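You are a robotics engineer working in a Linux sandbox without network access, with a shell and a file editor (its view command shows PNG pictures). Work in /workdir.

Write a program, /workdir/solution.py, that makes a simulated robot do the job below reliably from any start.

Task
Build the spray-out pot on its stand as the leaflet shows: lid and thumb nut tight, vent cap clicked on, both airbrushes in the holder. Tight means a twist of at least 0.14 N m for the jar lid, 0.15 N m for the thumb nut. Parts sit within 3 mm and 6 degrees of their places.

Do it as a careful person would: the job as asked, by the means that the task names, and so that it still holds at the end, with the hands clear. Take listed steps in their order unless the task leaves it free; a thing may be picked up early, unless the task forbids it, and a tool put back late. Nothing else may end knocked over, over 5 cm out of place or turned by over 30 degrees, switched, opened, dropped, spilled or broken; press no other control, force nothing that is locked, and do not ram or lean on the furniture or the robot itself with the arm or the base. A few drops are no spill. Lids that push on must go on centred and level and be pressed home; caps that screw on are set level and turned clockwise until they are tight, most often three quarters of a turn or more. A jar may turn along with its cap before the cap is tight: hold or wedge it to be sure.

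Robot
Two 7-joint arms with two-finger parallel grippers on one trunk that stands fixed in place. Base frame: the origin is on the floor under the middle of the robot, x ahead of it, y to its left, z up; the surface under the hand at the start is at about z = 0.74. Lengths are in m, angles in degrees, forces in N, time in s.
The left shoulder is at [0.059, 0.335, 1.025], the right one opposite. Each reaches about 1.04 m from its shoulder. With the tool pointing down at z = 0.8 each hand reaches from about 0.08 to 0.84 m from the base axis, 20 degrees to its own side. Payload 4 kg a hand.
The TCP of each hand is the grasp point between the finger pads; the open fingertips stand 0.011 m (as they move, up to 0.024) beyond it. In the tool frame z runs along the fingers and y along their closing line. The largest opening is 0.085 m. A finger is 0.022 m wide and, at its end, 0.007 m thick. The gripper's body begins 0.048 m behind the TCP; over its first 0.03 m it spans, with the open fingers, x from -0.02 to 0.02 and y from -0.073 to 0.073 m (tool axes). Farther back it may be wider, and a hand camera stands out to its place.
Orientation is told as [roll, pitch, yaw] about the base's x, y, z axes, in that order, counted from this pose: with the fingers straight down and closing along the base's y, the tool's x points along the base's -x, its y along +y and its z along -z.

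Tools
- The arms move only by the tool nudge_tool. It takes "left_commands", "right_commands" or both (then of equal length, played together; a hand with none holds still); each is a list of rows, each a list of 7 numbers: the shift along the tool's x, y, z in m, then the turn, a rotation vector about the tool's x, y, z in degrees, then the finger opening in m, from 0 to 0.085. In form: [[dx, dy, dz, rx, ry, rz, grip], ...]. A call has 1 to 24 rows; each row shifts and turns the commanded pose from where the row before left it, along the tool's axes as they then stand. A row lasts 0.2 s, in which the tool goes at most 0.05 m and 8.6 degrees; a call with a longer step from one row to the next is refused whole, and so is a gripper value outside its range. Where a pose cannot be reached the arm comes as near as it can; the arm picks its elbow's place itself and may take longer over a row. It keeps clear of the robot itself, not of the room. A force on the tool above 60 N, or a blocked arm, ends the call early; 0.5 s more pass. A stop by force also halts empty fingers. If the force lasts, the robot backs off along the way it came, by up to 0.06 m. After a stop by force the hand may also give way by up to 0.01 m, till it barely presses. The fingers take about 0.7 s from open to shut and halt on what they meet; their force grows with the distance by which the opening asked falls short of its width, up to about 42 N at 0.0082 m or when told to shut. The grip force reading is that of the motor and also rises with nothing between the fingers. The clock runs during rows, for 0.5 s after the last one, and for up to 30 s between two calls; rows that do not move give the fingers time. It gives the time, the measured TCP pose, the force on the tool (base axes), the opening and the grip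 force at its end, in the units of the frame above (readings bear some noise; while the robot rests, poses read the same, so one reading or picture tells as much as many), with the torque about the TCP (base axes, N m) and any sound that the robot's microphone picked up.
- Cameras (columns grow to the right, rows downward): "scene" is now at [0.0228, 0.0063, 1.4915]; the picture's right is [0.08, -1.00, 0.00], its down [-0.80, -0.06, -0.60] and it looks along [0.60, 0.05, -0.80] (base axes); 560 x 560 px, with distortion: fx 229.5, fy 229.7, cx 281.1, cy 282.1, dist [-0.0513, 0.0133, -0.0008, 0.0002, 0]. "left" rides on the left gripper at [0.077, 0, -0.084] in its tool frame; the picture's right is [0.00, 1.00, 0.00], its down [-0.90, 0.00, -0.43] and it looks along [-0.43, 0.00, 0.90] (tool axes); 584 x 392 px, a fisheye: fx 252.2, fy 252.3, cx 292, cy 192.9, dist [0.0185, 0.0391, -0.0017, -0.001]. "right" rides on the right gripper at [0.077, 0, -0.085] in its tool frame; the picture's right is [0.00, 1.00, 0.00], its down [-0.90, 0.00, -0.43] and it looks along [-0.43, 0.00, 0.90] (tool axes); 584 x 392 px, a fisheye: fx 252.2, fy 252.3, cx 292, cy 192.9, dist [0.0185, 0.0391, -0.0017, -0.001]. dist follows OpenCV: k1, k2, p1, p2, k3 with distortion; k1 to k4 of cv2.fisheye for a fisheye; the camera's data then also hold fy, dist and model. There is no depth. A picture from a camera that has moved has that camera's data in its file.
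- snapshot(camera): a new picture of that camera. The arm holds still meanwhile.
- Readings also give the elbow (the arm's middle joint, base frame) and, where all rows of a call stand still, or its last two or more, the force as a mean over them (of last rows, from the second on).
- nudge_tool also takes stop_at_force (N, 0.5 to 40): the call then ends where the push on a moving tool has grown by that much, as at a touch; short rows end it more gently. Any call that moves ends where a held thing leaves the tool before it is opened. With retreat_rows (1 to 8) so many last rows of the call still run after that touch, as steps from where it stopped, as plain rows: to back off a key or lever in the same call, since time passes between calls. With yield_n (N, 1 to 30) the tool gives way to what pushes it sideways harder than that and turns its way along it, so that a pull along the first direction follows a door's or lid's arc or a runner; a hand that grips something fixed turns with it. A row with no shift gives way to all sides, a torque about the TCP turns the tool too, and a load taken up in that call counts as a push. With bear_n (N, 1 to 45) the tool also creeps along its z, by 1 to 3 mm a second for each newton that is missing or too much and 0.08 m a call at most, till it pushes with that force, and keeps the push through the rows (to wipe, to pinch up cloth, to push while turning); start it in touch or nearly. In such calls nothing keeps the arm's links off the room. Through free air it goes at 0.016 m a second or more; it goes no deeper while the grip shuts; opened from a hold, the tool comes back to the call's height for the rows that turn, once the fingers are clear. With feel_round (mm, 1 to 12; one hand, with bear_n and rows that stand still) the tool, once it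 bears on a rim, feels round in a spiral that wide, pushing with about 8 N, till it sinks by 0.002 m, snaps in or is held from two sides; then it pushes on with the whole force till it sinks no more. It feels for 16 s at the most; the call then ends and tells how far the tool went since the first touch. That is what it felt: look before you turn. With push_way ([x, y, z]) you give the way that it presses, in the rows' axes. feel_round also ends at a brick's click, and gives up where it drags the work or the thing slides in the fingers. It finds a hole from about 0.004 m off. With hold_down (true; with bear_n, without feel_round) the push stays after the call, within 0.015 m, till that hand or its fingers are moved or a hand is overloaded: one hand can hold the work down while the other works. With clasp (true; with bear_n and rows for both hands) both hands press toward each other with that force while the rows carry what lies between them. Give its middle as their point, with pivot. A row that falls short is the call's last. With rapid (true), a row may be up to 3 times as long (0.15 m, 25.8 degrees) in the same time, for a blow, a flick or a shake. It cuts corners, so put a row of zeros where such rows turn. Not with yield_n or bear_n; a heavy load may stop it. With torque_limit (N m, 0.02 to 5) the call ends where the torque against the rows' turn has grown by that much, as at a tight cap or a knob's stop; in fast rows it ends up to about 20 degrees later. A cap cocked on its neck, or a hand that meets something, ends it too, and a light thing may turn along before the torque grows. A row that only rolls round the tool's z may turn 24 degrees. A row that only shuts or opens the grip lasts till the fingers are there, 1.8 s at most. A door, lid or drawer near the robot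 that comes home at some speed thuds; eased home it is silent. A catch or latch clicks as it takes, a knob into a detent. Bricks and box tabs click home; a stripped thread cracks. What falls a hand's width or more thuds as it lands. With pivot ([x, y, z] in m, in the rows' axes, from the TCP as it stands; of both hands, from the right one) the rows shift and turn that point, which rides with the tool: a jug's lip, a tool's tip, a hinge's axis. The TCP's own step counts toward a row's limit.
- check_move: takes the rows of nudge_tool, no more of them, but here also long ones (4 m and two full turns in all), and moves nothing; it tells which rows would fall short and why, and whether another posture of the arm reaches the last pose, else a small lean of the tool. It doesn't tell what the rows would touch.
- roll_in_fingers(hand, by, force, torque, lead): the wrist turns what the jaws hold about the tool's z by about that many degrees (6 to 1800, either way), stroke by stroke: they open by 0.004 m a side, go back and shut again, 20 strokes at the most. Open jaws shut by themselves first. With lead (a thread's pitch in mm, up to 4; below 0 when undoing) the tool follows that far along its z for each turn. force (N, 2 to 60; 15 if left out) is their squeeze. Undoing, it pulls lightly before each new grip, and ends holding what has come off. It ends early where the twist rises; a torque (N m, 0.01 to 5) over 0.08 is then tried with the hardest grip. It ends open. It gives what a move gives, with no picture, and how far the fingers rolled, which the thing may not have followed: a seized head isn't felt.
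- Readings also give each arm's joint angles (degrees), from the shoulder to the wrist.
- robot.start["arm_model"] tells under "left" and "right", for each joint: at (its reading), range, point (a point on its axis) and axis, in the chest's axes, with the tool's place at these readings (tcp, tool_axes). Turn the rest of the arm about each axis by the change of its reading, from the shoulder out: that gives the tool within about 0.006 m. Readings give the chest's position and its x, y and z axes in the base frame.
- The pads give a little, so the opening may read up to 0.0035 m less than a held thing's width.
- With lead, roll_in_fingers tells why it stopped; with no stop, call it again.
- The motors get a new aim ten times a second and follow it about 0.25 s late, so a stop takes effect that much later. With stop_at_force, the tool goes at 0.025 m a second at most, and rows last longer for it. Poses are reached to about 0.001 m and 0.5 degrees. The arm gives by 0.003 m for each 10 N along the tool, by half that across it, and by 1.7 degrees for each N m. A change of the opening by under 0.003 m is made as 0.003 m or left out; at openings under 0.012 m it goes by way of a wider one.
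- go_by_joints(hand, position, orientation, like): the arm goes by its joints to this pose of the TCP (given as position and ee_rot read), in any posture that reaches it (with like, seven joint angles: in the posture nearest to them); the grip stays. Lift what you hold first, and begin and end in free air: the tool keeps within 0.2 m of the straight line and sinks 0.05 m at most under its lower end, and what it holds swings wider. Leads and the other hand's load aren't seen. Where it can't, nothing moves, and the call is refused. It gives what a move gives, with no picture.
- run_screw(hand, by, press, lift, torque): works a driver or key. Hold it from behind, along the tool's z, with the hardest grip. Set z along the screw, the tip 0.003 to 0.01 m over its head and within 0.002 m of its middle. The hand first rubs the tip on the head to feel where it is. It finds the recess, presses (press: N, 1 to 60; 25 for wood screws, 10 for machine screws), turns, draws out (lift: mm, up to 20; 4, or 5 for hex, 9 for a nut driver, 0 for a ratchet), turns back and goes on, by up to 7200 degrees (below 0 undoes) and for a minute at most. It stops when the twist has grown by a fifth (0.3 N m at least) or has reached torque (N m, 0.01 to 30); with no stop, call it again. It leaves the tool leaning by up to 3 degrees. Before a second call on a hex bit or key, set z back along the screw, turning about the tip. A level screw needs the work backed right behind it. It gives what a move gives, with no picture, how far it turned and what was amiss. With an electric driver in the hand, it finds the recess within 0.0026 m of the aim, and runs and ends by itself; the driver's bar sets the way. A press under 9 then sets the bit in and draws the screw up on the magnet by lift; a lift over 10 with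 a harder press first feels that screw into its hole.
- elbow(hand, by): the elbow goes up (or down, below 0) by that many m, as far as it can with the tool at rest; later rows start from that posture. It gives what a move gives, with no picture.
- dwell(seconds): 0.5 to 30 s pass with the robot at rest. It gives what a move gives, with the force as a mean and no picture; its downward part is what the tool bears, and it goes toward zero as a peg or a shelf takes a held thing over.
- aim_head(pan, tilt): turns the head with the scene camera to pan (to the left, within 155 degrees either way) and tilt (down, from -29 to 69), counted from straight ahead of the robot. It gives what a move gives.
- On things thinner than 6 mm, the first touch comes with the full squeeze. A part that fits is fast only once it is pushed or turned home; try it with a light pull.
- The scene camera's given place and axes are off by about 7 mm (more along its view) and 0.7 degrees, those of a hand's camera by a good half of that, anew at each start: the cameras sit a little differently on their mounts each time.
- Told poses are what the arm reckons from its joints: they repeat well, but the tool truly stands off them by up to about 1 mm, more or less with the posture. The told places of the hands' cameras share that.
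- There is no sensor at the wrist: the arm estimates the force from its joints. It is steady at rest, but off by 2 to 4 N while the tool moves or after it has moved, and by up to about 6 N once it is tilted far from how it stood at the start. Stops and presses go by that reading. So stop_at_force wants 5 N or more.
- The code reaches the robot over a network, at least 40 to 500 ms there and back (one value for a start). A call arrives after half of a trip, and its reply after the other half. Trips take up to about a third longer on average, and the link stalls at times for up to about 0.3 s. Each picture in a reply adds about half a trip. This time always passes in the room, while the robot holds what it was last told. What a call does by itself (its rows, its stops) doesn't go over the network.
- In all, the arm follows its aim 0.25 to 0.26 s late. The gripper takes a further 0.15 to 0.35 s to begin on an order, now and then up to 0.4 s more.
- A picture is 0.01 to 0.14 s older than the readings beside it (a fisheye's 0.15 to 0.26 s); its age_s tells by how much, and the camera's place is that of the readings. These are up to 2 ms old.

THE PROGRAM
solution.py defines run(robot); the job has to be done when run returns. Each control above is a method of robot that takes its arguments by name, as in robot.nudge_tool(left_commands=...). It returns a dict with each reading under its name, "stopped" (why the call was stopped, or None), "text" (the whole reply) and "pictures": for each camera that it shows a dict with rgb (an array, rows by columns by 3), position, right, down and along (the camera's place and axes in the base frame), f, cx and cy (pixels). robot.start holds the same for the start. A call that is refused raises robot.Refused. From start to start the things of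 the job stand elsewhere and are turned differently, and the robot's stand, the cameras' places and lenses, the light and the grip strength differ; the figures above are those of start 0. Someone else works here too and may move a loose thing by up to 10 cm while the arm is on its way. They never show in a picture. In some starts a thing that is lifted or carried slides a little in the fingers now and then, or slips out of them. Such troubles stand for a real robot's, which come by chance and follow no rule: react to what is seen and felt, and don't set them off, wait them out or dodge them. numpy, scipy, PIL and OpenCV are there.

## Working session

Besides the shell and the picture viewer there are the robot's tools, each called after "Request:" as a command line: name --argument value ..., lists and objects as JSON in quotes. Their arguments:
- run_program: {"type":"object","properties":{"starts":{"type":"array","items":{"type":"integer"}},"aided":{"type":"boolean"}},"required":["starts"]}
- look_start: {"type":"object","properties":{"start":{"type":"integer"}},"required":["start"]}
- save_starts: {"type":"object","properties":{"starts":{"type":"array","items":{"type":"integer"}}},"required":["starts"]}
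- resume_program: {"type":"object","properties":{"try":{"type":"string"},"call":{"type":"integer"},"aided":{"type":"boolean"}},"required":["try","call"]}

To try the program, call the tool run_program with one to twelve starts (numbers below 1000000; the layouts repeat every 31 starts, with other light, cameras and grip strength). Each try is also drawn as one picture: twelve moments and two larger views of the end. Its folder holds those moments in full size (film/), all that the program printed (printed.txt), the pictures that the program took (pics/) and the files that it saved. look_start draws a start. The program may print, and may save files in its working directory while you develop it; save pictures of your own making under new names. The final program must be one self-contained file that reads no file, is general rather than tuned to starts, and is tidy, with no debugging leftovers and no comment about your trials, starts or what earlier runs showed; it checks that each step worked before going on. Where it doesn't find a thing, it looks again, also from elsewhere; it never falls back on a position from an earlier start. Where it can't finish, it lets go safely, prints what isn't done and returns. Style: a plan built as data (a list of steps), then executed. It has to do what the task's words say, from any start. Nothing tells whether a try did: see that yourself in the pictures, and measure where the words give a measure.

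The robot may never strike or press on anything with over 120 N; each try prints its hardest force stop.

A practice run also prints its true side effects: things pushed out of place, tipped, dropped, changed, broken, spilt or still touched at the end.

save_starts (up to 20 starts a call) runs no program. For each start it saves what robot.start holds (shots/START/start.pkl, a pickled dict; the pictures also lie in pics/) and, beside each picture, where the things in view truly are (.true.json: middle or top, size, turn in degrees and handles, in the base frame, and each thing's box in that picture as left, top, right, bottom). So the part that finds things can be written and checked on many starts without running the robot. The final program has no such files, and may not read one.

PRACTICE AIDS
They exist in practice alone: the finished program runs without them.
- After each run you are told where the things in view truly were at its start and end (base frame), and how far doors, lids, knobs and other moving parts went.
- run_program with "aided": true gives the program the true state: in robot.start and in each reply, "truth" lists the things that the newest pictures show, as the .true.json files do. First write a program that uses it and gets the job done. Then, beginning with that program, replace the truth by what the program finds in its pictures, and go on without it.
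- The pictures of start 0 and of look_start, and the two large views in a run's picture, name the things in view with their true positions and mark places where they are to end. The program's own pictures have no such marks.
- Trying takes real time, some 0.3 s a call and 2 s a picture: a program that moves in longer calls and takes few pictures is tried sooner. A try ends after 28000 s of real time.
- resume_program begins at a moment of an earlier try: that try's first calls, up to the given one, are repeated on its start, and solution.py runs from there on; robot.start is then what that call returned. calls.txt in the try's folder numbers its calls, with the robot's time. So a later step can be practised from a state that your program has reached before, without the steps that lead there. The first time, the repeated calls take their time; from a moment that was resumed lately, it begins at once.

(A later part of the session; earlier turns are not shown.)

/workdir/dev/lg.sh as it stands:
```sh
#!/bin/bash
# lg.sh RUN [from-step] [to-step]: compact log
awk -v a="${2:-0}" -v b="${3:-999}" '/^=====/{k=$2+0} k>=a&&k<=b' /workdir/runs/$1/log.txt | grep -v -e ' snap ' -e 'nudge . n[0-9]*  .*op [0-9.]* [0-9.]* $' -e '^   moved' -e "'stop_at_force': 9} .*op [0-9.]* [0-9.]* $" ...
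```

Request:
run_program --starts '[135077,202966,835961,513885,67408]' --aided true

```text
start 135077: the program ran to its end; ended at 1402 s after 730 calls; force stops 0; side effects: none; picture: runs/044_start135077/film.png
truly, at the start (base frame, m): jar middle [0.475, 0.319, 0.78], turned -108.0 degrees; splash guard middle [0.594, 0.395, 0.759], turned 139.0 degrees; vent filter middle [0.741, 0.312, 0.754], turned -173.0 degrees; square post middle [0.708, -0.2, 0.8], turned -90.0 degrees; holder bar middle [0.646, -0.037, 0.754], turned -98.0 degrees; red-handled airbrush middle [0.566, -0.124, 0.78], turned -90.0 degrees; red-handled airbrush middle [0.447, -0.077, 0.75], turned -40.0 degrees; jar lid middle [0.509, 0.219, 0.763], turned 24.0 degrees; vent cap middle [0.67, 0.15, 0.756], turned -80.0 degrees; thumb nut middle [0.756, -0.071, 0.751], turned -89.0 degrees; pad box middle [0.523, 0.555, 0.754], turned -2.0 degrees; pot stand middle [0.563, 0.05, 0.765], turned -90.0 degrees; pot board middle [0.608, 0.05, 0.751], turned -90.0 degrees; polish tin middle [0.513, 0.635, 0.753], turned -90.0 degrees; ink middle [0.488, -0.445, 0.777], turned -90.0 degrees
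truly, at the end (base frame, m): jar middle [0.564, 0.112, 0.792], turned -26.0 degrees; square post middle [0.563, -0.007, 0.812], turned -89.0 degrees; holder bar middle [0.563, -0.007, 0.851], turned -90.0 degrees; red-handled airbrush middle [0.569, 0.033, 0.874], turned -89.0 degrees; red-handled airbrush middle [0.57, -0.048, 0.874], turned -90.0 degrees; jar lid middle [0.562, 0.112, 0.833], turned -89.0 degrees; vent cap middle [0.564, 0.112, 0.853], turned -90.0 degrees; thumb nut middle [0.563, -0.007, 0.862], turned -5.0 degrees; thinner middle [0.493, -0.515, 0.777], turned -90.0 degrees; ink middle [0.488, -0.445, 0.777], turned -90.0 degrees; fixative middle [0.558, -0.48, 0.777], turned -90.0 degrees; pad box middle [0.523, 0.555, 0.754], turned -2.0 degrees; polish tin middle [0.513, 0.635, 0.753], turned -90.0 degrees; folded white t-shirt middle [0.353, -0.66, 0.771], turned -89.0 degrees; folded white t-shirt middle [0.363, -0.656, 0.75], turned -91.0 degrees; caddy middle [0.543, -0.665, 0.757], turned -90.0 degrees
truly, parts that move: brown carton right top flap turns from 90 (shut) to 0 (open) degrees: -0 at the start, -0 to -0 on the way, -0 at the end
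set the filter into the lid: the filter is not to be seen
done

start 202966: the program ran to its end; ended at 1159 s after 591 calls; force stops 0; side effects: none; picture: runs/044_start202966/film.png
truly, at the start (base frame, m): jar middle [0.714, 0.201, 0.78], turned -120.0 degrees; splash guard middle [0.502, 0.242, 0.759], turned -131.0 degrees; vent filter middle [0.577, 0.07, 0.754], turned -109.0 degrees; square post middle [0.708, -0.35, 0.8], turned -90.0 degrees; holder bar middle [0.709, -0.103, 0.754], turned -118.0 degrees; red-handled airbrush middle [0.464, -0.29, 0.751], turned 23.0 degrees; red-handled airbrush middle [0.53, -0.426, 0.751], turned 123.0 degrees; jar lid middle [0.478, 0.061, 0.763], turned 106.0 degrees; vent cap middle [0.705, 0.005, 0.756], turned -87.0 degrees; thumb nut middle [0.702, 0.058, 0.753], turned -78.0 degrees; pot stand middle [0.563, -0.1, 0.765], turned -90.0 degrees; pot board middle [0.608, -0.1, 0.751], turned -90.0 degrees; pad box middle [0.523, 0.405, 0.754], turned -2.0 degrees
truly, at the end (base frame, m): jar middle [0.564, -0.037, 0.792], turned 178.0 degrees; square post middle [0.563, -0.157, 0.812], turned -89.0 degrees; holder bar middle [0.563, -0.157, 0.851], turned -90.0 degrees; red-handled airbrush middle [0.567, -0.117, 0.875], turned -90.0 degrees; red-handled airbrush middle [0.569, -0.197, 0.874], turned -92.0 degrees; jar lid middle [0.561, -0.037, 0.833], turned -89.0 degrees; vent cap middle [0.564, -0.037, 0.853], turned -33.0 degrees; thumb nut middle [0.563, -0.157, 0.862], turned -29.0 degrees; ink middle [0.488, -0.595, 0.777], turned -90.0 degrees; lacquer bottle middle [0.548, 0.565, 0.777], turned -90.0 degrees; polish tin middle [0.513, 0.485, 0.753], turned -90.0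 degrees; pad box middle [0.523, 0.405, 0.754], turned -2.0 degrees; touch-up bottle middle [0.543, 0.635, 0.777], turned -90.0 degrees; fixative middle [0.558, -0.63, 0.777], turned -90.0 degrees; thinner middle [0.493, -0.665, 0.777], turned -90.0 degrees; brown carton right top flap middle [0.445, 0.625, 0.744], turned to -0.0 degrees (shut 90.0, open 0.0)
truly, parts that move: brown carton right top flap turns from 90 (shut) to 0 (open) degrees: -0 at the start, -0 to -0 on the way, -0 at the end; brown carton back top flap turns from 90 (shut) to 0 (open) degrees: 0 at the start, 0 to 0 on the way, 0 at the end
done

start 835961: the program ran to its end; ended at 1328 s after 696 calls; force stops 0; side effects: none; picture: runs/044_start835961/film.png
truly, at the start (base frame, m): jar middle [0.525, 0.275, 0.778], turned -82.0 degrees; splash guard middle [0.439, 0.051, 0.759], turned -90.0 degrees; vent filter middle [0.606, 0.266, 0.752], turned 160.0 degrees; square post middle [0.708, -0.3, 0.8], turned -90.0 degrees; holder bar middle [0.66, -0.016, 0.754], turned -104.0 degrees; red-handled airbrush middle [0.566, -0.225, 0.78], turned -90.0 degrees; red-handled airbrush middle [0.434, -0.217, 0.749], turned 38.0 degrees; jar lid middle [0.481, 0.175, 0.763], turned 74.0 degrees; vent cap middle [0.732, 0.078, 0.756], turned 18.0 degrees; thumb nut middle [0.725, -0.101, 0.753], turned -171.0 degrees; pot stand middle [0.563, -0.05, 0.765], turned -90.0 degrees; pot board middle [0.608, -0.05, 0.751], turned -90.0 degrees; pad box middle [0.523, 0.455, 0.754], turned -2.0 degrees; polish tin middle [0.513, 0.535, 0.753], turned -90.0 degrees
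truly, at the end (base frame, m): jar middle [0.563, 0.012, 0.792], turned -89.0 degrees; square post middle [0.563, -0.108, 0.812], turned -90.0 degrees; holder bar middle [0.563, -0.107, 0.851], turned -90.0 degrees; red-handled airbrush middle [0.566, -0.224, 0.78], turned -99.0 degrees; red-handled airbrush middle [0.432, -0.217, 0.749], turned 51.0 degrees; jar lid middle [0.561, 0.012, 0.833], turned -89.0 degrees; vent cap middle [0.563, 0.012, 0.853], turned -8.0 degrees; thumb nut middle [0.684, 0.074, 0.753], turned 158.0 degrees; ink middle [0.488, -0.545, 0.777], turned -90.0 degrees; thinner middle [0.493, -0.615, 0.777], turned -90.0 degrees; polish tin middle [0.513, 0.535, 0.753], turned -90.0 degrees; pad box middle [0.523, 0.455, 0.754], turned -2.0 degrees; fixative middle [0.558, -0.58, 0.777], turned -90.0 degrees; lacquer bottle middle [0.548, 0.615, 0.777], turned -90.0 degrees; touch-up bottle middle [0.543, 0.685, 0.777], turned -90.0 degrees; brown carton right wall middle [0.363, 0.675, 0.744], turned to 2.0 degrees (shut 90.0, open 0.0)
truly, parts that move: brown carton right top flap turns from 90 (shut) to 0 (open) degrees: -0 at the start, -0 to -0 on the way, -0 at the end; brown carton right wall turns from 90 (shut) to 0 (open) degrees: 2 at the start, 2 to 2 on the way, 2 at the end
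set the thumb nut on the stud: the thumb nut has slipped out of the fingers
set the thumb nut on the stud: the thumb nut does not go home
set the thumb nut on the stud: the thumb nut does not go home
set the thumb nut on the stud: the thumb nut is no longer where it was
set the thumb nut on the stud: the thumb nut has slipped out of the fingers
set the thumb nut on the stud: the thumb nut does not go home
FAILED set the thumb nut on the stud
NOT DONE

start 513885: the program ran to its end; ended at 1012 s after 488 calls; force stops 0; side effects: none; picture: runs/044_start513885/film.png
truly, at the start (base frame, m): jar middle [0.774, 0.27, 0.78], turned -34.0 degrees; splash guard middle [0.645, 0.294, 0.765], turned -19.0 degrees; vent filter middle [0.519, 0.1, 0.754], turned 51.0 degrees; square post middle [0.758, -0.25, 0.8], turned -90.0 degrees; holder bar middle [0.696, 0.099, 0.754], turned -105.0 degrees; red-handled airbrush middle [0.616, -0.175, 0.78], turned -90.0 degrees; red-handled airbrush middle [0.616, -0.245, 0.78], turned -90.0 degrees; jar lid middle [0.559, 0.188, 0.763], turned -167.0 degrees; vent cap middle [0.792, -0.001, 0.756], turned 17.0 degrees; thumb nut middle [0.775, 0.102, 0.753], turned 73.0 degrees; pot stand middle [0.613, 0.0, 0.765], turned -90.0 degrees; pot board middle [0.658, 0.0, 0.751], turned -90.0 degrees; ink middle [0.538, -0.495, 0.777], turned -90.0 degrees; fixative middle [0.608, -0.53, 0.777], turned -90.0 degrees; thinner middle [0.543, -0.565, 0.777], turned -90.0 degrees
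truly, at the end (base frame, m): jar middle [0.613, 0.063, 0.792], turned -129.0 degrees; square post middle [0.613, -0.058, 0.812], turned -89.0 degrees; holder bar middle [0.613, -0.058, 0.851], turned -91.0 degrees; red-handled airbrush middle [0.617, -0.098, 0.874], turned -91.0 degrees; red-handled airbrush middle [0.619, -0.018, 0.874], turned -89.0 degrees; jar lid middle [0.611, 0.063, 0.833], turned -90.0 degrees; vent cap middle [0.613, 0.063, 0.853], turned -29.0 degrees; thumb nut middle [0.613, -0.058, 0.862], turned 28.0 degrees; ink middle [0.538, -0.495, 0.777], turned -90.0 degrees; thinner middle [0.543, -0.565, 0.777], turned -90.0 degrees; pad box middle [0.573, 0.505, 0.754], turned -2.0 degrees; fixative middle [0.608, -0.53, 0.777], turned -90.0 degrees; polish tin middle [0.563, 0.585, 0.753], turned -90.0 degrees; folded white t-shirt middle [0.403, -0.71, 0.771], turned -89.0 degrees; lacquer bottle middle [0.598, 0.665, 0.777], turned -90.0 degrees; folded white t-shirt middle [0.413, -0.706, 0.75], turned -91.0 degrees
truly, parts that move: brown carton right wall turns from 90 (shut) to 0 (open) degrees: 2 at the start, 2 to 2 on the way, 2 at the end; brown carton right top flap turns from 90 (shut) to 0 (open) degrees: -0 at the start, -0 to -0 on the way, -0 at the end
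done

start 67408: the program ran to its end; ended at 1057 s after 495 calls; force stops 0; side effects: none; picture: runs/044_start67408/film.png
truly, at the start (base frame, m): jar middle [0.706, 0.242, 0.78], turned 112.0 degrees; splash guard middle [0.429, 0.155, 0.759], turned -95.0 degrees; vent filter middle [0.681, 0.181, 0.754], turned 16.0 degrees; square post middle [0.708, -0.3, 0.8], turned -90.0 degrees; holder bar middle [0.665, -0.007, 0.754], turned -67.0 degrees; red-handled airbrush middle [0.566, -0.225, 0.78], turned -90.0 degrees; red-handled airbrush middle [0.566, -0.295, 0.78], turned -90.0 degrees; jar lid middle [0.569, 0.122, 0.763], turned -101.0 degrees; vent cap middle [0.692, 0.124, 0.756], turned 170.0 degrees; thumb nut middle [0.726, -0.262, 0.753], turned 171.0 degrees; pad box middle [0.523, 0.455, 0.754], turned -2.0 degrees; pot stand middle [0.563, -0.05, 0.765], turned -90.0 degrees; polish tin middle [0.513, 0.535, 0.753], turned -90.0 degrees; pot board middle [0.608, -0.05, 0.751], turned -90.0 degrees; lacquer bottle middle [0.548, 0.615, 0.777], turned -90.0 degrees
truly, at the end (base frame, m): jar middle [0.563, 0.011, 0.792], turned -74.0 degrees; square post middle [0.563, -0.108, 0.812], turned -89.0 degrees; holder bar middle [0.563, -0.108, 0.851], turned -91.0 degrees; red-handled airbrush middle [0.568, -0.149, 0.874], turned -91.0 degrees; red-handled airbrush middle [0.568, -0.069, 0.875], turned -90.0 degrees; jar lid middle [0.561, 0.011, 0.833], turned -91.0 degrees; vent cap middle [0.563, 0.011, 0.853], turned 137.0 degrees; thumb nut middle [0.563, -0.108, 0.862], turned -178.0 degrees; ink middle [0.488, -0.545, 0.777], turned -90.0 degrees; thinner middle [0.493, -0.615, 0.777], turned -90.0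 degrees; polish tin middle [0.513, 0.535, 0.753], turned -90.0 degrees; pad box middle [0.523, 0.455, 0.754], turned -2.0 degrees; fixative middle [0.558, -0.58, 0.777], turned -90.0 degrees; lacquer bottle middle [0.548, 0.615, 0.777], turned -90.0 degrees; touch-up bottle middle [0.543, 0.685, 0.777], turned -90.0 degrees; brown carton right top flap middle [0.445, 0.675, 0.744], turned to -0.0 degrees (shut 90.0, open 0.0)
truly, parts that move: brown carton right top flap turns from 90 (shut) to 0 (open) degrees: -0 at the start, -0 to -0 on the way, -0 at the end; brown carton right wall turns from 90 (shut) to 0 (open) degrees: 2 at the start, 2 to 2 on the way, 2 at the end
hang the splash guard into the jar: the right arm was stopped: it fell short
done
```

```bash
cd /workdir && W=190 bash dev/lg.sh 044_start835961 10 10 | cut -c1-190
```

```text
===== 10 348 t 637.7
CHOOSE thumb nut right cost 0.5 open 0.047 take-tilt 0 give-tilt 0 tool [ 0.   0.  26.8]
SHOWS ['pick'] thumb nut True [0.71] [ 725.4 -101.1  746.1] tilt 0.0 yaw -51.0 err [ 0.4 -0.1  0.1] true tilt 0 yaw -171.0
  #359 t657.4 nudge r n9  [0.5895, -0.1101, 0.9126] [-2.0, -0.7, -88.1] F [0.3, 1.3, 0.0] op 0.0 30.1 heard: thud | stopped in row 8 (right hand): the held thing left the tool
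PRINT set the thumb nut on the stud: the thumb nut has slipped out of the fingers
  #363 t664.0 nudge r n10 {'stop_at_force': 15} [0.5893, -0.1106, 0.9577] [-2.1, -0.7, -88.1] F [-1.1, 0.3, -1.0] op 0.0121 0.1 
FIND thumb nut True [ 659.6 -112.1  762.2] tilt 177.3 yaw 121.8 [np.float64(0.57), np.float64(0.38), np.float64(0.38)] err [ 0.8 -0.4  2.3] true tilt 180 yaw -36.0 0.8s
CHOOSE thumb nut None 0.0s
CHOOSE thumb nut None 0.5s
CHOOSE thumb nut None 0.5s
CHOOSE thumb nut None 0.5s
CHOOSE thumb nut right cost 5.8 open 0.047 take-tilt 27 give-tilt 60 tool [-10.4   0.  -11. ]
SHOWS ['pick'] thumb nut True [0.68] [ 660.1 -112.7  762.2] tilt 177.3 yaw 122.0 err [ 1.3 -1.   2.2] true tilt 180 yaw -36.0
  #391 t722.4 nudge r n14 {'stop_at_force': 6} [0.6838, -0.1227, 0.769] [0.1, 60.4, -89.9] F [-2.8, -0.7, 0.5] op 0.024 37.8 stopped in row 14 (right hand): TOUCH
  #408 t751.0 elbow r n0 {'by': 0.018} [0.6841, -0.1828, 0.8241] [0.1, -35.9, 89.9] F [-1.6, -0.3, 0.7] op 0.036 0.1 
FIND thumb nut True [683.8 -97.3 758.6] tilt 89.6 yaw -90.2 [np.float64(0.66), np.float64(0.66), np.float64(0.38)] err [-0.2 -1.3  0.6] true tilt 89 yaw -179.0 0.8s
CHOOSE thumb nut None 0.0s
CHOOSE thumb nut right cost 5.3 open 0.047 take-tilt 45 give-tilt 45 tool [-14.7   0.   25.9]
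SHOWS ['pick'] thumb nut True [0.69] [684.4 -99.2 758.7] tilt 89.5 yaw -92.5 err [ 0.1 -3.2  0.8] true tilt 89 yaw -179.0
  #423 t775.6 nudge r n14 {'stop_at_force': 6} [0.7037, -0.2198, 0.775] [-0.4, 45.3, -90.3] F [-1.0, -1.1, 0.9] op 0.024 38.0 stopped in row 13 (right hand): TOUCH
  #440 t804.4 elbow r n0 {'by': 0.023} [0.6861, -0.2569, 0.8374] [5.0, -20.5, 53.8] F [-0.9, 0.0, 1.1] op 0.036 0.0 
FIND thumb nut True [ 703.9 -204.9  747.8] tilt 1.3 yaw 129.4 [np.float64(0.72), np.float64(0.37), np.float64(0.37)] err [-0.2 -0.8  1.8] true tilt 180 yaw -67.0 0.8s
CHOOSE thumb nut right cost -0.3 open 0.047 take-tilt 1 give-tilt 0 tool [ 0.   0.  26.8]
SHOWS ['pick'] thumb nut True [0.53] [ 704.1 -204.7  747.8] tilt 1.3 yaw 129.4 err [ 0.  -0.6  1.8] true tilt 180 yaw -67.0
SHOWS ['insert'] thumb nut True [0.59, 0.56] [ 564.1 -106.3  877.8] tilt 0.1 yaw 150.2 err [ 0.1 -0.3  1.8] true tilt 179 yaw -47.0
  #462 t834.3 nudge r n9 {'stop_at_force': 6} [0.5651, -0.1082, 0.8943] [-0.1, 0.0, 90.2] F [-0.1, 0.1, 1.4] op 0.026 37.9 stopped in row 7 (right hand): TOUCH
  #463 t851.7 nudge r n8 {'bear_n': 10, 'feel_round': 3} [0.5651, -0.1105, 0.8945] [-0.4, -0.4, 89.3] F [0.4, 1.4, 6.8] op 0.026 37.9 the right tool went since the first touch: [-0.0004, -0.
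  #464 t854.0 nudge r n8 {'bear_n': 4} [0.5646, -0.1109, 0.8945] [-0.1, -0.1, 90.3] F [-0.4, 2.2, 3.5] op 0.026 38.0 
PRINT set the thumb nut on the stud: the thumb nut does not go home
  #467 t858.9 nudge r n9 {'stop_at_force': 15} [0.5642, -0.1118, 0.9373] [-0.1, 0.0, 90.3] F [-0.3, 0.4, -1.1] op 0.026 37.5 
CHOOSE thumb nut right cost 0.0 open 0.000 take-tilt 0 give-tilt 0 tool [-0.3  0.9 26.7]
SHOWS ['insert'] thumb nut True [0.6, 0.56] [ 563.7 -108.6  875.9] tilt 0.2 yaw 150.3 err [0.7 0.4 1.9] true tilt 179 yaw -47.0
  #479 t877.6 nudge r n8 {'stop_at_force': 6} [0.5642, -0.1076, 0.8943] [0.0, 0.1, 90.3] F [-0.9, 0.8, 1.0] op 0.026 37.8 stopped in row 6 (right hand): TOUCH
  #480 t894.9 nudge r n8 {'bear_n': 10, 'feel_round': 3} [0.5669, -0.107, 0.8944] [-0.3, -0.2, 89.1] F [-2.4, 1.5, 7.6] op 0.026 38.4 the right tool went since the first touch: [0.0025, 0.00
  #481 t897.1 nudge r n8 {'bear_n': 4} [0.5672, -0.1074, 0.8945] [-0.3, -0.2, 90.1] F [-1.9, 1.3, 3.3] op 0.026 38.0 
PRINT set the thumb nut on the stud: the thumb nut does not go home
  #484 t902.1 nudge r n9 {'stop_at_force': 15} [0.5669, -0.1079, 0.9372] [-0.3, -0.2, 90.1] F [-0.3, 1.0, 0.1] op 0.026 37.9 
CHOOSE thumb nut right cost 0.5 open 0.000 take-tilt 0 give-tilt 0 tool [-0.4  1.  26.8]
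  #488 t914.3 nudge r n19 {'stop_at_force': 6} [0.5431, 0.1331, 0.775] [0.3, 0.1, 90.0] F [-0.5, 0.5, 1.4] op 0.026 37.7 stopped in row 18 (right hand): TOUCH
FIND thumb nut True [542.7 133.9 747.7] tilt 3.3 yaw -64.5 [np.float64(0.66), np.float64(0.66), np.float64(0.3)] err [-0.1 -0.5  1.7] true tilt 180 yaw -47.0 2.0s
CHOOSE thumb nut right cost 0.4 open 0.047 take-tilt 3 give-tilt 0 tool [ 0.   0.  26.8]
SHOWS ['pick'] thumb nut True [0.72] [542.9 133.7 747.7] tilt 3.2 yaw -64.6 err [ 0.  -0.7  1.7] true tilt 180 yaw -47.0
SHOWS ['insert'] thumb nut True [0.55, 0.6] [ 562.9 -108.2  877.4] tilt 0.1 yaw -89.5 err [-0.1 -1.1  0.4] true tilt 176 yaw -66.0
  #524 t975.2 nudge r n9 {'stop_at_force': 6} [0.5642, -0.1071, 0.894] [0.1, 0.0, -90.0] F [0.2, 0.4, 1.7] op 0.024 38.0 stopped in row 8 (right hand): TOUCH
  #525 t992.4 nudge r n8 {'bear_n': 10, 'feel_round': 3} [0.5671, -0.1078, 0.8938] [0.1, 0.4, -91.0] F [-1.7, 0.9, 8.5] op 0.024 37.9 the right tool went since the first touch: [0.0024, -0.0
  #526 t994.7 nudge r n8 {'bear_n': 4} [0.5671, -0.1079, 0.8939] [0.2, 0.0, -90.0] F [-0.3, 1.6, 3.8] op 0.024 38.0 
PRINT set the thumb nut on the stud: the thumb nut does not go home
  #529 t999.6 nudge r n9 {'stop_at_force': 15} [0.5664, -0.1082, 0.9371] [0.1, -0.1, -90.0] F [0.4, 0.3, -1.8] op 0.024 37.5 
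CHOOSE thumb nut right cost 0.0 open 0.000 take-tilt 0 give-tilt 0 tool [-0.3  0.1 27.5]
SHOWS ['insert'] thumb nut True [0.54, 0.57] [ 562.9 -109.   876. ] tilt 0.2 yaw -90.0 err [-0.2 -2.  -0. ] true tilt 177 yaw -67.0
  #541 t1017.4 nudge r n9 {'stop_at_force': 6} [0.5644, -0.1073, 0.8939] [-0.2, 0.0, -90.0] F [-0.8, -0.7, 0.7] op 0.024 37.4 stopped in row 8 (right hand): TOUCH
  #542 t1034.8 nudge r n8 {'bear_n': 10, 'feel_round': 3} [0.5668, -0.1069, 0.8939] [0.0, 0.2, -91.0] F [-1.6, 0.5, 7.5] op 0.024 37.6 the right tool went since the first touch: [0.0024, 0.0
  #543 t1037.0 nudge r n8 {'bear_n': 4} [0.5664, -0.1079, 0.8941] [0.0, 0.4, -90.0] F [-0.5, 0.5, 3.4] op 0.024 37.8 
PRINT set the thumb nut on the stud: the thumb nut does not go home
  #546 t1042.1 nudge r n9 {'stop_at_force': 15} [0.5662, -0.1083, 0.9364] [-0.1, 0.3, -90.0] F [-0.7, 0.2, -0.4] op 0.024 37.4 
CHOOSE thumb nut right cost 0.7 open 0.000 take-tilt 0 give-tilt 0 tool [-0.5  0.1 27.8]
  #550 t1053.9 nudge r n19 {'stop_at_force': 6} [0.6637, -0.0061, 0.7749] [-0.4, 0.0, -60.1] F [-1.4, 0.5, 1.6] op 0.024 37.7 stopped in row 18 (right hand): TOUCH
FIND thumb nut True [663.1  -6.1 747.5] tilt 1.2 yaw -129.5 [np.float64(0.69), np.float64(0.29), np.float64(0.29)] err [ 0.  -0.2  1.5] true tilt 180 yaw -37.0 0.9s
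CHOOSE thumb nut right cost -0.0 open 0.047 take-tilt 1 give-tilt 0 tool [ 0.   0.  26.8]
SHOWS ['pick'] thumb nut False [0.0] [662.7  -6.6 747.5] tilt 1.2 yaw -129.5 err [-46.4 -60.7   1.5] true tilt 180 yaw -23.0
PRINT set the thumb nut on the stud: the thumb nut is no longer where it was
FIND thumb nut True [709.2  53.8 761.7] tilt 177.5 yaw 96.5 [np.float64(0.76), np.float64(0.39), np.float64(0.39)] err [ 0.2 -0.5  1.7] true tilt 180 yaw -23.0 1.2s
CHOOSE thumb nut None 0.0s
CHOOSE thumb nut None 0.4s
CHOOSE thumb nut None 0.4s
CHOOSE thumb nut None 0.4s
CHOOSE thumb nut left cost 5.3 open 0.047 take-tilt 33 give-tilt 60 tool [ 10.4   0.  -11. ]
SHOWS ['pick'] thumb nut True [0.57] [709.3  53.6 761.6] tilt 177.6 yaw 96.4 err [ 0.3 -0.7  1.6] true tilt 180 yaw -23.0
  #607 t1162.6 nudge l n14 {'stop_at_force': 6} [0.684, 0.112, 0.7683] [-0.5, 60.2, 89.4] F [0.8, -0.6, 1.6] op 0.024 37.9 stopped in row 14 (left hand): TOUCH
FIND thumb nut True [684.5 100.3 759.4] tilt 91.1 yaw 89.8 [np.float64(0.67), np.float64(0.67), np.float64(0.41)] err [0.5 0.3 1.3] true tilt 88 yaw -180.0 1.4s
CHOOSE thumb nut None 0.0s
CHOOSE thumb nut right cost 7.4 open 0.047 take-tilt 46 give-tilt 45 tool [-14.7   0.   25.9]
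  #630 t1202.4 elbow r n0 {'by': 0.024} [0.6261, -0.1888, 0.9141] [8.6, 25.0, -70.8] F [-0.4, -0.6, -0.4] op 0.0473 0.2 
SHOWS ['pick'] thumb nut True [0.57] [684.1  99.8 759.4] tilt 91.1 yaw 89.7 err [ 0.1 -0.2  1.3] true tilt 88 yaw -180.0
  #639 t1215.1 nudge r n13  [0.6836, 0.0885, 0.8106] [-24.3, 40.5, -124.6] F [-1.5, -1.6, 0.3] op 0.0 30.3 stopped in row 5 (right hand): the held thing left the tool
PRINT set the thumb nut on the stud: the thumb nut has slipped out of the fingers
  #643 t1221.3 nudge r n9 {'stop_at_force': 15} [0.6837, 0.0561, 0.8424] [-24.2, 40.5, -124.5] F [-1.5, -0.9, 0.0] op 0.0121 0.0 
  #658 t1245.4 elbow l n0 {'by': 0.016} [0.6277, 0.2857, 0.8919] [20.7, 4.4, 152.0] F [-0.5, -0.6, -1.1] op 0.036 0.1 
FIND thumb nut True [682.5  64.5 747.7] tilt 1.4 yaw -107.5 [np.float64(0.67), np.float64(0.36), np.float64(0.36)] err [ 0.4 -0.7  1.7] true tilt 180 yaw 171.0 0.9s
CHOOSE thumb nut left cost 1.0 open 0.047 take-tilt 1 give-tilt 0 tool [ 0.   0.  26.8]
SHOWS ['pick'] thumb nut True [0.75] [682.5  65.  747.7] tilt 1.4 yaw -107.3 err [ 0.5 -0.1  1.7] true tilt 180 yaw 171.0
SHOWS ['insert'] thumb nut True [0.61, 0.48] [ 564.1 -107.   876.5] tilt 0.1 yaw -119.5 err [ 0.1  2.  -0.5] true tilt 179 yaw 158.0
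  #683 t1284.7 nudge l n9 {'stop_at_force': 6} [0.5642, -0.1094, 0.8944] [0.0, 0.0, 90.0] F [-1.0, 0.2, 0.9] op 0.024 37.7 stopped in row 7 (left hand): TOUCH
  #684 t1302.0 nudge l n8 {'bear_n': 10, 'feel_round': 3} [0.5665, -0.1091, 0.8945] [-0.2, 0.5, 89.0] F [-1.2, 0.4, 8.3] op 0.024 37.8 the left tool went since the first touch: [0.0024, 0.00
  #685 t1304.2 nudge l n8 {'bear_n': 4} [0.567, -0.1086, 0.8946] [0.2, 0.2, 89.8] F [-0.7, -1.0, 3.7] op 0.024 38.3 
PRINT set the thumb nut on the stud: the thumb nut does not go home
PRINT FAILED set the thumb nut on the stud
```

```bash
cd /workdir && cat src/b_parts.py | sed -n 1,175p
```

```text
# ---------------------------------------------------------------- the kit
# A part's origin is the middle of its foot and z is up as it is fitted. An airbrush's origin is
# where its stem meets its body, with x along the handle. The board's origin is on its top, under
# the stand; x runs towards the leaflet.

TABLE_HEIGHT = 0.74
BOARD_THICKNESS = 6 * MM
BOARD_LOW, BOARD_HIGH = np.array([-95, -310]) * MM, np.array([185, 310]) * MM
AREA_LOW, AREA_HIGH = np.array([-270, -470]) * MM, np.array([290, 470]) * MM
PLATE = np.array([89, 219, 12]) * MM
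POST_STORE = np.array([145, -250, 0]) * MM
BRUSH_RESTS = [frame(np.array([-2.5, y, 33.8]) * MM, turn(Y, -6.5)) for y in (-175, -245)]
LEAFLET_LEAN = turn(Y, -62)
PORT, PORT_AXIS = np.array([-28.4, 0, 31.6]), turn(Y, -32) @ Z
CUP, CUP_AXIS = np.array([-27.8, 0, 0]), turn(Y, -9) @ Z

BLOCKS = Shape(Box((0, -210, 7.8), (30, 100, 15.6)), rim((0, -175, 15.6), 5.2), rim((0, -245, 15.6), 5.2),
               Box((145, -250, 7.8), (27.2, 27.2, 15.6)))
BOARD = Shape(Box((45, 0, -3), (279.4, 619.4, 6), "wood"), *BLOCKS.pieces)
STAND = Shape(Box((0, 0, 5.8), (89, 219, 11.6), "slate"), Rod((0, 62, 12), (0, 62, 27), 32.1),
              rim((0, 62, 27), 28.2), Box((0, -58, 24.8), (23.3, 23.3, 25.6)),
              Box((0, -58, 37.6), (14.4, 14.4, 0), hole=True))
LEAFLET = Shape(Box(LEAFLET_LEAN @ (149, 0, -1), (298, 420, 2), "paper", LEAFLET_LEAN),
                Box((105, 0, 12), (170, 420, 24)), Box((115, 0, 35), (140, 420, 70)), Box((125, 0, 70), (80, 420, 140)))
CLUTTER = Shape(Box((100, 720, 40), (900, 500, 100)), Box((100, -725, 40), (900, 500, 100)),
                Box((400, 720, 140), (400, 560, 300)))
JAR = Shape(Rod(0, 54, 27.3, colour="glass", rims=(0,)), Rod(54, 68.6, 25, colour="glass", rims=(1,)),
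            rim(68.6, 21.9), rim(5.8, 24.5))
GUARD = Shape(Rod(0, 22, 15, colour="blue"), Rod(22, 26.2, 20, colour="blue"),
              Rod(26.2, 28.2, 24.4, colour="blue"), Rod(28.2, 38.2, 7.8, colour="blue"), rim(38.2, 4.8))
LID_PORT = Shape(Rod(PORT - 10 * PORT_AXIS, PORT, 6, rims=(1,)), Rod(PORT - PORT_AXIS, PORT, 2.6, rims=(1,)))
LID = Shape(Rod(0, 26.3, 28.6, colour="black", soft=True), Rod(26.3, 31.8, 14.1, rims=(1,)), rim(31.8, 11.7),
            *LID_PORT.pieces)
FILTER = Shape(Rod(0.4, 15.4, 10.9, colour="white"))
CAP = Shape(Rod(0, 19.6, 17.5, colour="red"))
POST = Shape(Box((0, 0, 42.4), (13.7, 13.7, 84.8)), Box((0, 0, 90.5), (9.7, 9.7, 11.4)), Rod(96.2, 107.4, 2.8))
BAR = Shape(Box((0, 0, 6), (22, 66, 12), "blue"), Box((0, 0, 12), (10.4, 10.4, 0), hole=True),
            *[Rod((0, y, 0), (0, y, 15.8), 11.3, colour="blue") for y in (-40, 40)],
            *[rim((0, y, 15.8), 4.8) for y in (-40, 40)])
NUT = Shape(Rod(0, 14, 12.2, colour="brass", soft=True))
BRUSH_FITTINGS = Shape(Rod(-33, -16, 3.8, rims=(0,)), Rod(-16, -11, 5.8, rims=(0,)), Rod(-11, -4, 5.8, 4, rims=()),
                       Rod(4, 15, 1.5, rims=()), Rod(15, 18.2, 4.2),
                       Rod(CUP + 4 * CUP_AXIS, CUP + 15 * CUP_AXIS, 3.1, 9.7, rims=()),
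                       Rod(CUP + 15 * CUP_AXIS, CUP + 28.5 * CUP_AXIS, 9.7, 11.8, rims=(1,)))
BRUSH = Shape(Rod(-65.8 * X, -35.8 * X, 1.9, 5.7, rims=(0,)), Rod(-35.8 * X, 16 * X, 5.7, rims=()),
              Rod(16 * X, 75 * X, 6.1, 4.1, "red", rims=(0,)), Rod(75 * X, 78 * X, 4.1, 2.7, "red", rims=(1,)),
              *BRUSH_FITTINGS.pieces)

# Small features that tell how an otherwise round shape is turned: the feature, the axis, the angles to try.
TELLTALES = {LID: (LID_PORT, Z, range(0, 360, 4)), BRUSH: (BRUSH_FITTINGS, X, range(-40, 41, 2)),
             NUT: (Shape(Rod(-0.1, 0, 2.7, rims=(0,))), Z, [0]), CAP: (Shape(Rod(-0.1, 0, 14.3, rims=(0,))), Z, [0])}


@dataclass(eq=False)
class Thing:
    """Something in the room, and where it is believed to be."""
    name: str
    shape: Shape
    pose: np.ndarray = None

    @property
    def centre(self):
        return apply(self.pose, self.shape.centre)

    @property
    def corners(self):
        return apply(self.pose, self.shape.corners)

    @property
    def skin(self):
        return apply(self.pose, self.shape.skin)

    def at(self, pose):
        return Thing(self.name, self.shape, pose)

    def distance(self, points):
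        return self.shape.distance(apply(inverse(self.pose), points))


@dataclass
class Grip:
    """A way to pinch a part across the z axis of a frame in it. The fingers reach down to floor (mm)
    in that frame; the hand may stand at each of the azimuths and lean by each of the pitches."""
    width: float
    floor: float
    azimuths: tuple = tuple(range(0, 360, 15))
    pitches: tuple = (0, 12, -12, 24, -24, 36, 50, 65, 80, 95)
    cost: float = 0.0
    base: np.ndarray = field(default_factory=frame)


@dataclass(eq=False)
class Part(Thing):
    """A part of the kit. It looks the same after a turn by period degrees about its z (0: round), and
    counts as seen from this agreement on. It is fitted with one of its grips; the rough grips only do
    for moving it about. It lies in one of its rests, best first, or stands in one of its stores."""
    seen_from: float = 0.5
    period: int = 0
    grips: list = ()
    rough_grips: list = ()
    rests: list = ()
    stores: list = ()
    support: Thing = None
    doubtful: bool = True


JAR_SIDE_GRIP = Grip(55, 20, range(0, 360, 5), (80,))


def tipped(axis, *degrees):
    return [turn(axis, d) for d in degrees]


def all_round(width, heights, azimuths=range(0, 180, 30), depths=(3, 9), askew=(0,), base=np.eye(4)):
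    """Grips from above, from the sides and from below that reach some mm past points on a frame's z axis."""
    return [Grip(width + abs(roll) / 7, -depth, (0, 180), (0,),
                 3 - depth / 6 + abs(height - heights[0]) / 8 + abs(roll) / 6,
                 base @ frame(height * MM * Z, turn(Z, azimuth) @ turn(Y, pitch) @ turn(X, roll)))
            for height, azimuth, depth, roll in itertools.product(heights, azimuths, depths, askew)
            for pitch in range(0, 360, 15)]


def disc_grips(diameter, height):
    """Grips across a short cylinder, and on its two faces."""
    middle = frame(height / 2 * MM * Z, turn(X, 90))
    return all_round(diameter, height * np.array([0.5, 0.2, 0.8])) + all_round(height, [0], [0], base=middle)


def make_airbrush(name):
    ends, leans = (0, 180), (0, 10, -10, 20, -20)

    def from_the_side(places, rolls, pitches):
        return [Grip(11, floor, ends, pitches, 2.5 + (abs(x) - 22) / 12 + (floor + 5) / 2,
                     frame(x * MM * X, turn(X, side * roll)))
                for x, side, roll, floor in itertools.product(places, (-1, 1), rolls, (-5, -3.5))]

    grips = [Grip(12, -9, ends, leans, 0, frame(4 * MM * X))]
    grips += [Grip(12, -9, ends, leans, 1.5, frame(19 * MM * X, turn(X, roll))) for roll in (-12, 12)]
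    grips += from_the_side((22, 32, 42), range(70, 101, 5), (0, 12, -12, 24))
    grips += [Grip(23, floor, (90, 270), (0,), 1 + (floor + 6) / 4,
                   frame((CUP + 25.5 * CUP_AXIS) * MM, turn(Y, -9) @ turn(X, roll)))
              for roll in range(-100, 101, 10) for floor in (-6, -4.5, -3)]
    rough_grips = from_the_side((22, 32, 42, 56, -44), (40, 55, 85, 115, 130), (0, 20, -20, 40, -40))
    rough_grips += all_round(11.6, [-19], [90], (3, 5))
    return Part(name, BRUSH, None, 0.42, 360, grips, rough_grips, tipped(X, 80, -80), BRUSH_RESTS)


def make_post():
    grips = [Grip(13.9, 52, (0, 90, 180, 270)), *all_round(13.9, [62], (0, 90), (3, 5.5))]
    rough_grips = all_round(13.9, (42, 20, 6, 78), (0, 90), (3, 5.5), (0, -15, 15))
    return Part("post", POST, None, 0.33, 90, grips, rough_grips, tipped(Y, 90), [frame(POST_STORE)])


def make_bar():
    lengthwise = frame(6 * MM * Z, turn(X, 90))
    grips = [Grip(22, 2, (90, 270))]
    grips += [Grip(16, -7, (90, 270), (0, 15, -15, 30, -30), 3, frame(np.array([0, y, 7.9]) * MM, turn(Y, side)))
              for y in (-40, 40) for side in (-90, 90)]
    rough_grips = all_round(22, (6, 3, 9), [90], (2.3, 3.5, 5), range(-24, 25, 8))
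    rough_grips += all_round(22.6, (0, -42, 42), (70, 90, 110), [4], base=lengthwise)
    rough_grips += all_round(12, (0, -16, 16), [0], base=lengthwise)
    return Part("holder bar", BAR, None, 0.5, 180, grips, rough_grips, tipped(Y, 0, 90, 180))


def make_parts():
    past_the_port = (0, 20, 40, 140, 160, 180, 200, 220, 320, 340)
    parts = [
        make_post(),
        Part("lid", LID, None, 0.3, 360, [Grip(57.2, 12, past_the_port)],
             all_round(57.2, (13, 5, 21), range(0, 180, 20)), tipped(Y, 0, 90, 180)),
        make_bar(),
        Part("splash guard", GUARD, None, 0.48, 0, [Grip(16, 29.7), Grip(30, 5, cost=4)],
             all_round(30, (8, 2)) + all_round(49, [27]), tipped(Y, 0, 71, 149, 180)),
```

```bash
cd /workdir && sed -n 125,262p src/d_find.py; ls dev
```

```text
        self.clutter.pose = self.board.pose
        return agreement(self.stand, views, [self.board]) > 0.5

    def find_leaflet(self, views):
        """The leaflet leans behind the board, anywhere along it."""
        sheet = grid((0.01, -0.2), (0.12, 0.2), 0.01).reshape(-1, 3) @ LEAFLET_LEAN.T
        poses = [self.board.pose @ frame((0.215, y, -BOARD_THICKNESS)) for y in np.arange(-0.2, 0.2, 0.005)]
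        points = np.array([apply(pose, sheet) for pose in poses])
        vote = votes([view.read(view.colour("paper"), points) for view in views])
        self.leaflet.pose = poses[vote.mean(1).argmax()]
        fit({self.leaflet: leeway((15, 15, 1), (0.01, 0.01, 4))}, views, passes=[(14, True)] * 3 + COARSE)

    def lowered(self, shape, rot, place):
        """The pose in which a shape, held in this attitude with its middle over a place, touches the ground."""
        pose = frame(place - rot @ shape.centre, rot)
        points = apply(pose, shape.skin)
        return shifted(pose, Z * np.max(self.ground(points) - points[:, 2]))

    def settled(self, shape, rot, place):
        """The same, after it has tipped as far as it would."""
        for step in (8, 8, 8, 4, 4, 2, 2, 1, 0.5):
            tips = [rot] + [turn(turn(Z, way) @ X, step) @ rot for way in range(0, 360, 45)]
            rot = min(tips, key=lambda r: apply(self.lowered(shape, r, place), shape.centre)[2])
        return self.lowered(shape, rot, place)

    def guesses(self, part, rest, place, direction):
        """Poses of a part whose coloured patch shows at this place, long in this direction."""
        painted = part.shape.painted
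        extent = np.ptp(painted.corners @ rest.T, axis=0)
        if max(extent[:2]) > 2 * min(extent[:2]):
            yaws = direction - 90 * extent[:2].argmax() + np.array([0, 180])
        else:
            yaws = [0] if abs(rest[2, 2]) > 0.99 else range(0, 360, 45)
        for yaw in yaws:
            rot = turn(Z, yaw) @ rest
            middle = place + rot @ (part.shape.centre - painted.centre)
            level, leaning = self.lowered(part.shape, rot, middle), self.settled(part.shape, rot, middle)
            yield from [leaning] if gap(level, leaning)[1] < 12 else [leaning, level]

    def best_views(self, thing, views, others, count=5):
        points = apply(thing.pose, thing.shape.skin[::5])
        worth = [view.sees(points, others).mean() ** 2 / norm(view.pose[:3, 3] - thing.centre) for view in views]
        return [views[k] for k in np.argsort(worth)[::-1][:count] if worth[k] > 0.8]

    def weigh(self, part, pose, views):
        """Fit a part from a first guess: the weight of the evidence, the fitted copy and the views that show it."""
        copy, others = part.at(pose), self.things(part)
        views = self.best_views(copy, views, others)
        if len(views) < 2:
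            return 0.0, copy, views
        height = self.height([copy])
        fit({copy: leeway((8, 8, 1.5), (4, 4, 15))}, views, others)
        overlaps = any(other.distance(copy.centre[None])[0] < 0 for other in others)
        likelihood = 0 if overlaps else 1 - 0.4 * ramp(abs(self.height([copy]) - height), 2.5 * MM, 4.5 * MM)
        return likelihood * agreement(copy, views, others), copy, views

    def polish(self, part, views):
        """Fit a part finely, as it leans or set level, whichever the views bear out."""
        others, rot, fits = self.things(part), part.pose[:3, :3], []
        level = self.lowered(part.shape, swing(rot[:, 2], Z * np.sign(rot[2, 2])) @ rot, part.centre)
        for pose, tilt, favour in [(part.pose, 4, 0)] + [(level, 0.01, 0.04)] * (gap(level, part.pose)[1] < 10):
            copy, prior = part.at(pose), leeway((2, 2, tilt / 4), (tilt, tilt, 4))
            fit({copy: prior}, views, others, COARSE[3:] + FINE)
            if part.shape in TELLTALES:
                flipped = copy.pose @ turned(frame(), turn(Y, 180), part.shape.painted.centre)
                may_be_flipped = part.shape is not BRUSH and self.height([part.at(flipped)]) > -3 * MM
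                copy.pose = spun(copy, [copy.pose] + [flipped] * may_be_flipped, views, others)
                fit({copy: prior}, views, others, FINE)
            fits.append((agreement(copy, views, others) + favour, copy.pose))
        part.pose = max(fits, key=lambda pair: pair[0])[1]
        if not part.period:
            part.pose = part.pose @ frame(rot=turn(Z, heading(-Z @ part.pose[:3, :3])))

    def find(self, part, views):
        """Search the views for a loose part. Tells whether it was found."""
        leads = [self.weigh(part, self.board.pose @ store, views) for store in part.stores]
        painted, colour = part.shape.painted, part.shape.colour or "black"
        if not any(lead[0] > part.seen_from for lead in leads):
            points = apply(self.board.pose, grid(AREA_LOW, AREA_HIGH, CELL))
            points[..., 2] = self.ground(points) + 0.55 * np.ptp(painted.corners, axis=0).min()
            covers = self.things(part, self.board, self.clutter, *[self.stand] * (colour != "black"))
            vote = votes([view.read(view.colour(colour), points, covers) for view in views])
            for (cell, direction), rest in itertools.product(spots(vote, painted.radius, 4), part.rests):
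                leads += [self.weigh(part, pose, views) for pose in self.guesses(part, rest, points[cell], direction)]
        score, copy, views = max(leads, key=lambda lead: lead[0], default=(0, None, []))
        part.doubtful = score < part.seen_from
        if not part.doubtful:
            part.pose = copy.pose
            self.polish(part, views)
        return not part.doubtful

    def carry_along(self, thing, before):
        """A thing has moved from the pose before: what is fitted on it has moved with it."""
        for part in self.parts.values():
            if part.support is thing:
                earlier, part.pose = part.pose, thing.pose @ inverse(before) @ part.pose
                self.carry_along(part, earlier)

    def register(self, view):
        """Correct the pose of a new view, and that of the stand, by the board's and the stand's edges."""
        fixed = {self.board: leeway(0.05, 0.01), self.stand: leeway((0.5, 0.5, 0.05), (0.01, 0.01, 0.3))}
        before = self.stand.pose
        fit(fixed, [view], self.things(*fixed), [(6, False)] + FINE, slip=True)
        self.carry_along(self.stand, before)

    def follow(self, thing, views, prior, passes):
        """Correct the pose of a thing that is about where it is believed to be."""
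        before = thing.pose
        fit({thing: prior}, views, self.things(thing), passes)
        self.carry_along(thing, before)

    def shows(self, part, views):
        return agreement(part, views, self.things(part)) > min(0.8 * part.seen_from, 0.27)

    def track(self, part, views, near, *wider):
        """Fit a part that is most likely within the near leeway of its believed pose, but may be
        anywhere within one of the wider ones. Tells whether the views show it."""
        others, believed, chance = self.things(part), part.at(part.pose), np.random.default_rng(0)
        fit({part: near}, views, others, FINE)
        best = max(1.1 * agreement(part, views, others) + 0.04, 0.8 * part.seen_from)
        for far in wider:
            twists = chance.multivariate_normal(np.zeros(6), np.linalg.inv(far), 40)
            for count, twist in enumerate([np.zeros(6), *twists]):
                if count > 5 and best > part.seen_from + 0.15:
                    break
                copy = part.at(twisted(believed.pose, twist, believed.centre))
                fit({copy: far}, views, others)
                swung = np.radians(rotvec((copy.pose @ inverse(believed.pose))[:3, :3]))
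                moved = np.r_[copy.centre - believed.centre, swung]
                score = agreement(copy, views, others) - 0.015 * min(moved @ far @ moved, 8)
                if score > best and all(view.hand.distance(copy.skin).min() > -3 * MM for view in views):
                    best, part.pose = score, copy.pose
        if part.shape in TELLTALES:
            copy = part.at(spun(part, [part.pose], views, others))
            fit({copy: near}, views, others, FINE)
            if agreement(copy, views, others) > agreement(part, views, others) + 0.01:
                part.pose = copy.pose
        return self.shows(part, views)
cam.py
d1.py
drops.py
e1.py
e2.py
e3.py
e4.py
e5.py
e6.py
e7.py
ed.py
h.py
j.py
joints.pkl
k1.py
k2.py
k3.py
last.sh
lg.sh
lib0.py
lib1.py
m1.pkl
m1.py
m2.pkl
m2.py
m3.py
m4.py
m5.py
measure.py
mk.sh
rec.py
replay.py
rs.py
sim.py
solution_043.py
st.py
t1.py
t10.py
t11.py
t12.py
t13.py
t14.py
t15.py
t16.py
t17.py
t18.py
t19.py
t2.py
t20.py
t21.py
t22.py
t23.py
t24.py
t25.py
t26.py
t27.py
t28.py
t29.py
t3.py
t30.py
t4.py
t5.py
t6.py
t7.py
t8.py
t9.py
v0.py
x1.py
x10.py
x11.py
x12.py
x13.py
x14.py
x2.py
x3.py
x4.py
x5.py
x6.py
x7.py
x8.py
x9.py
yaw.py
```

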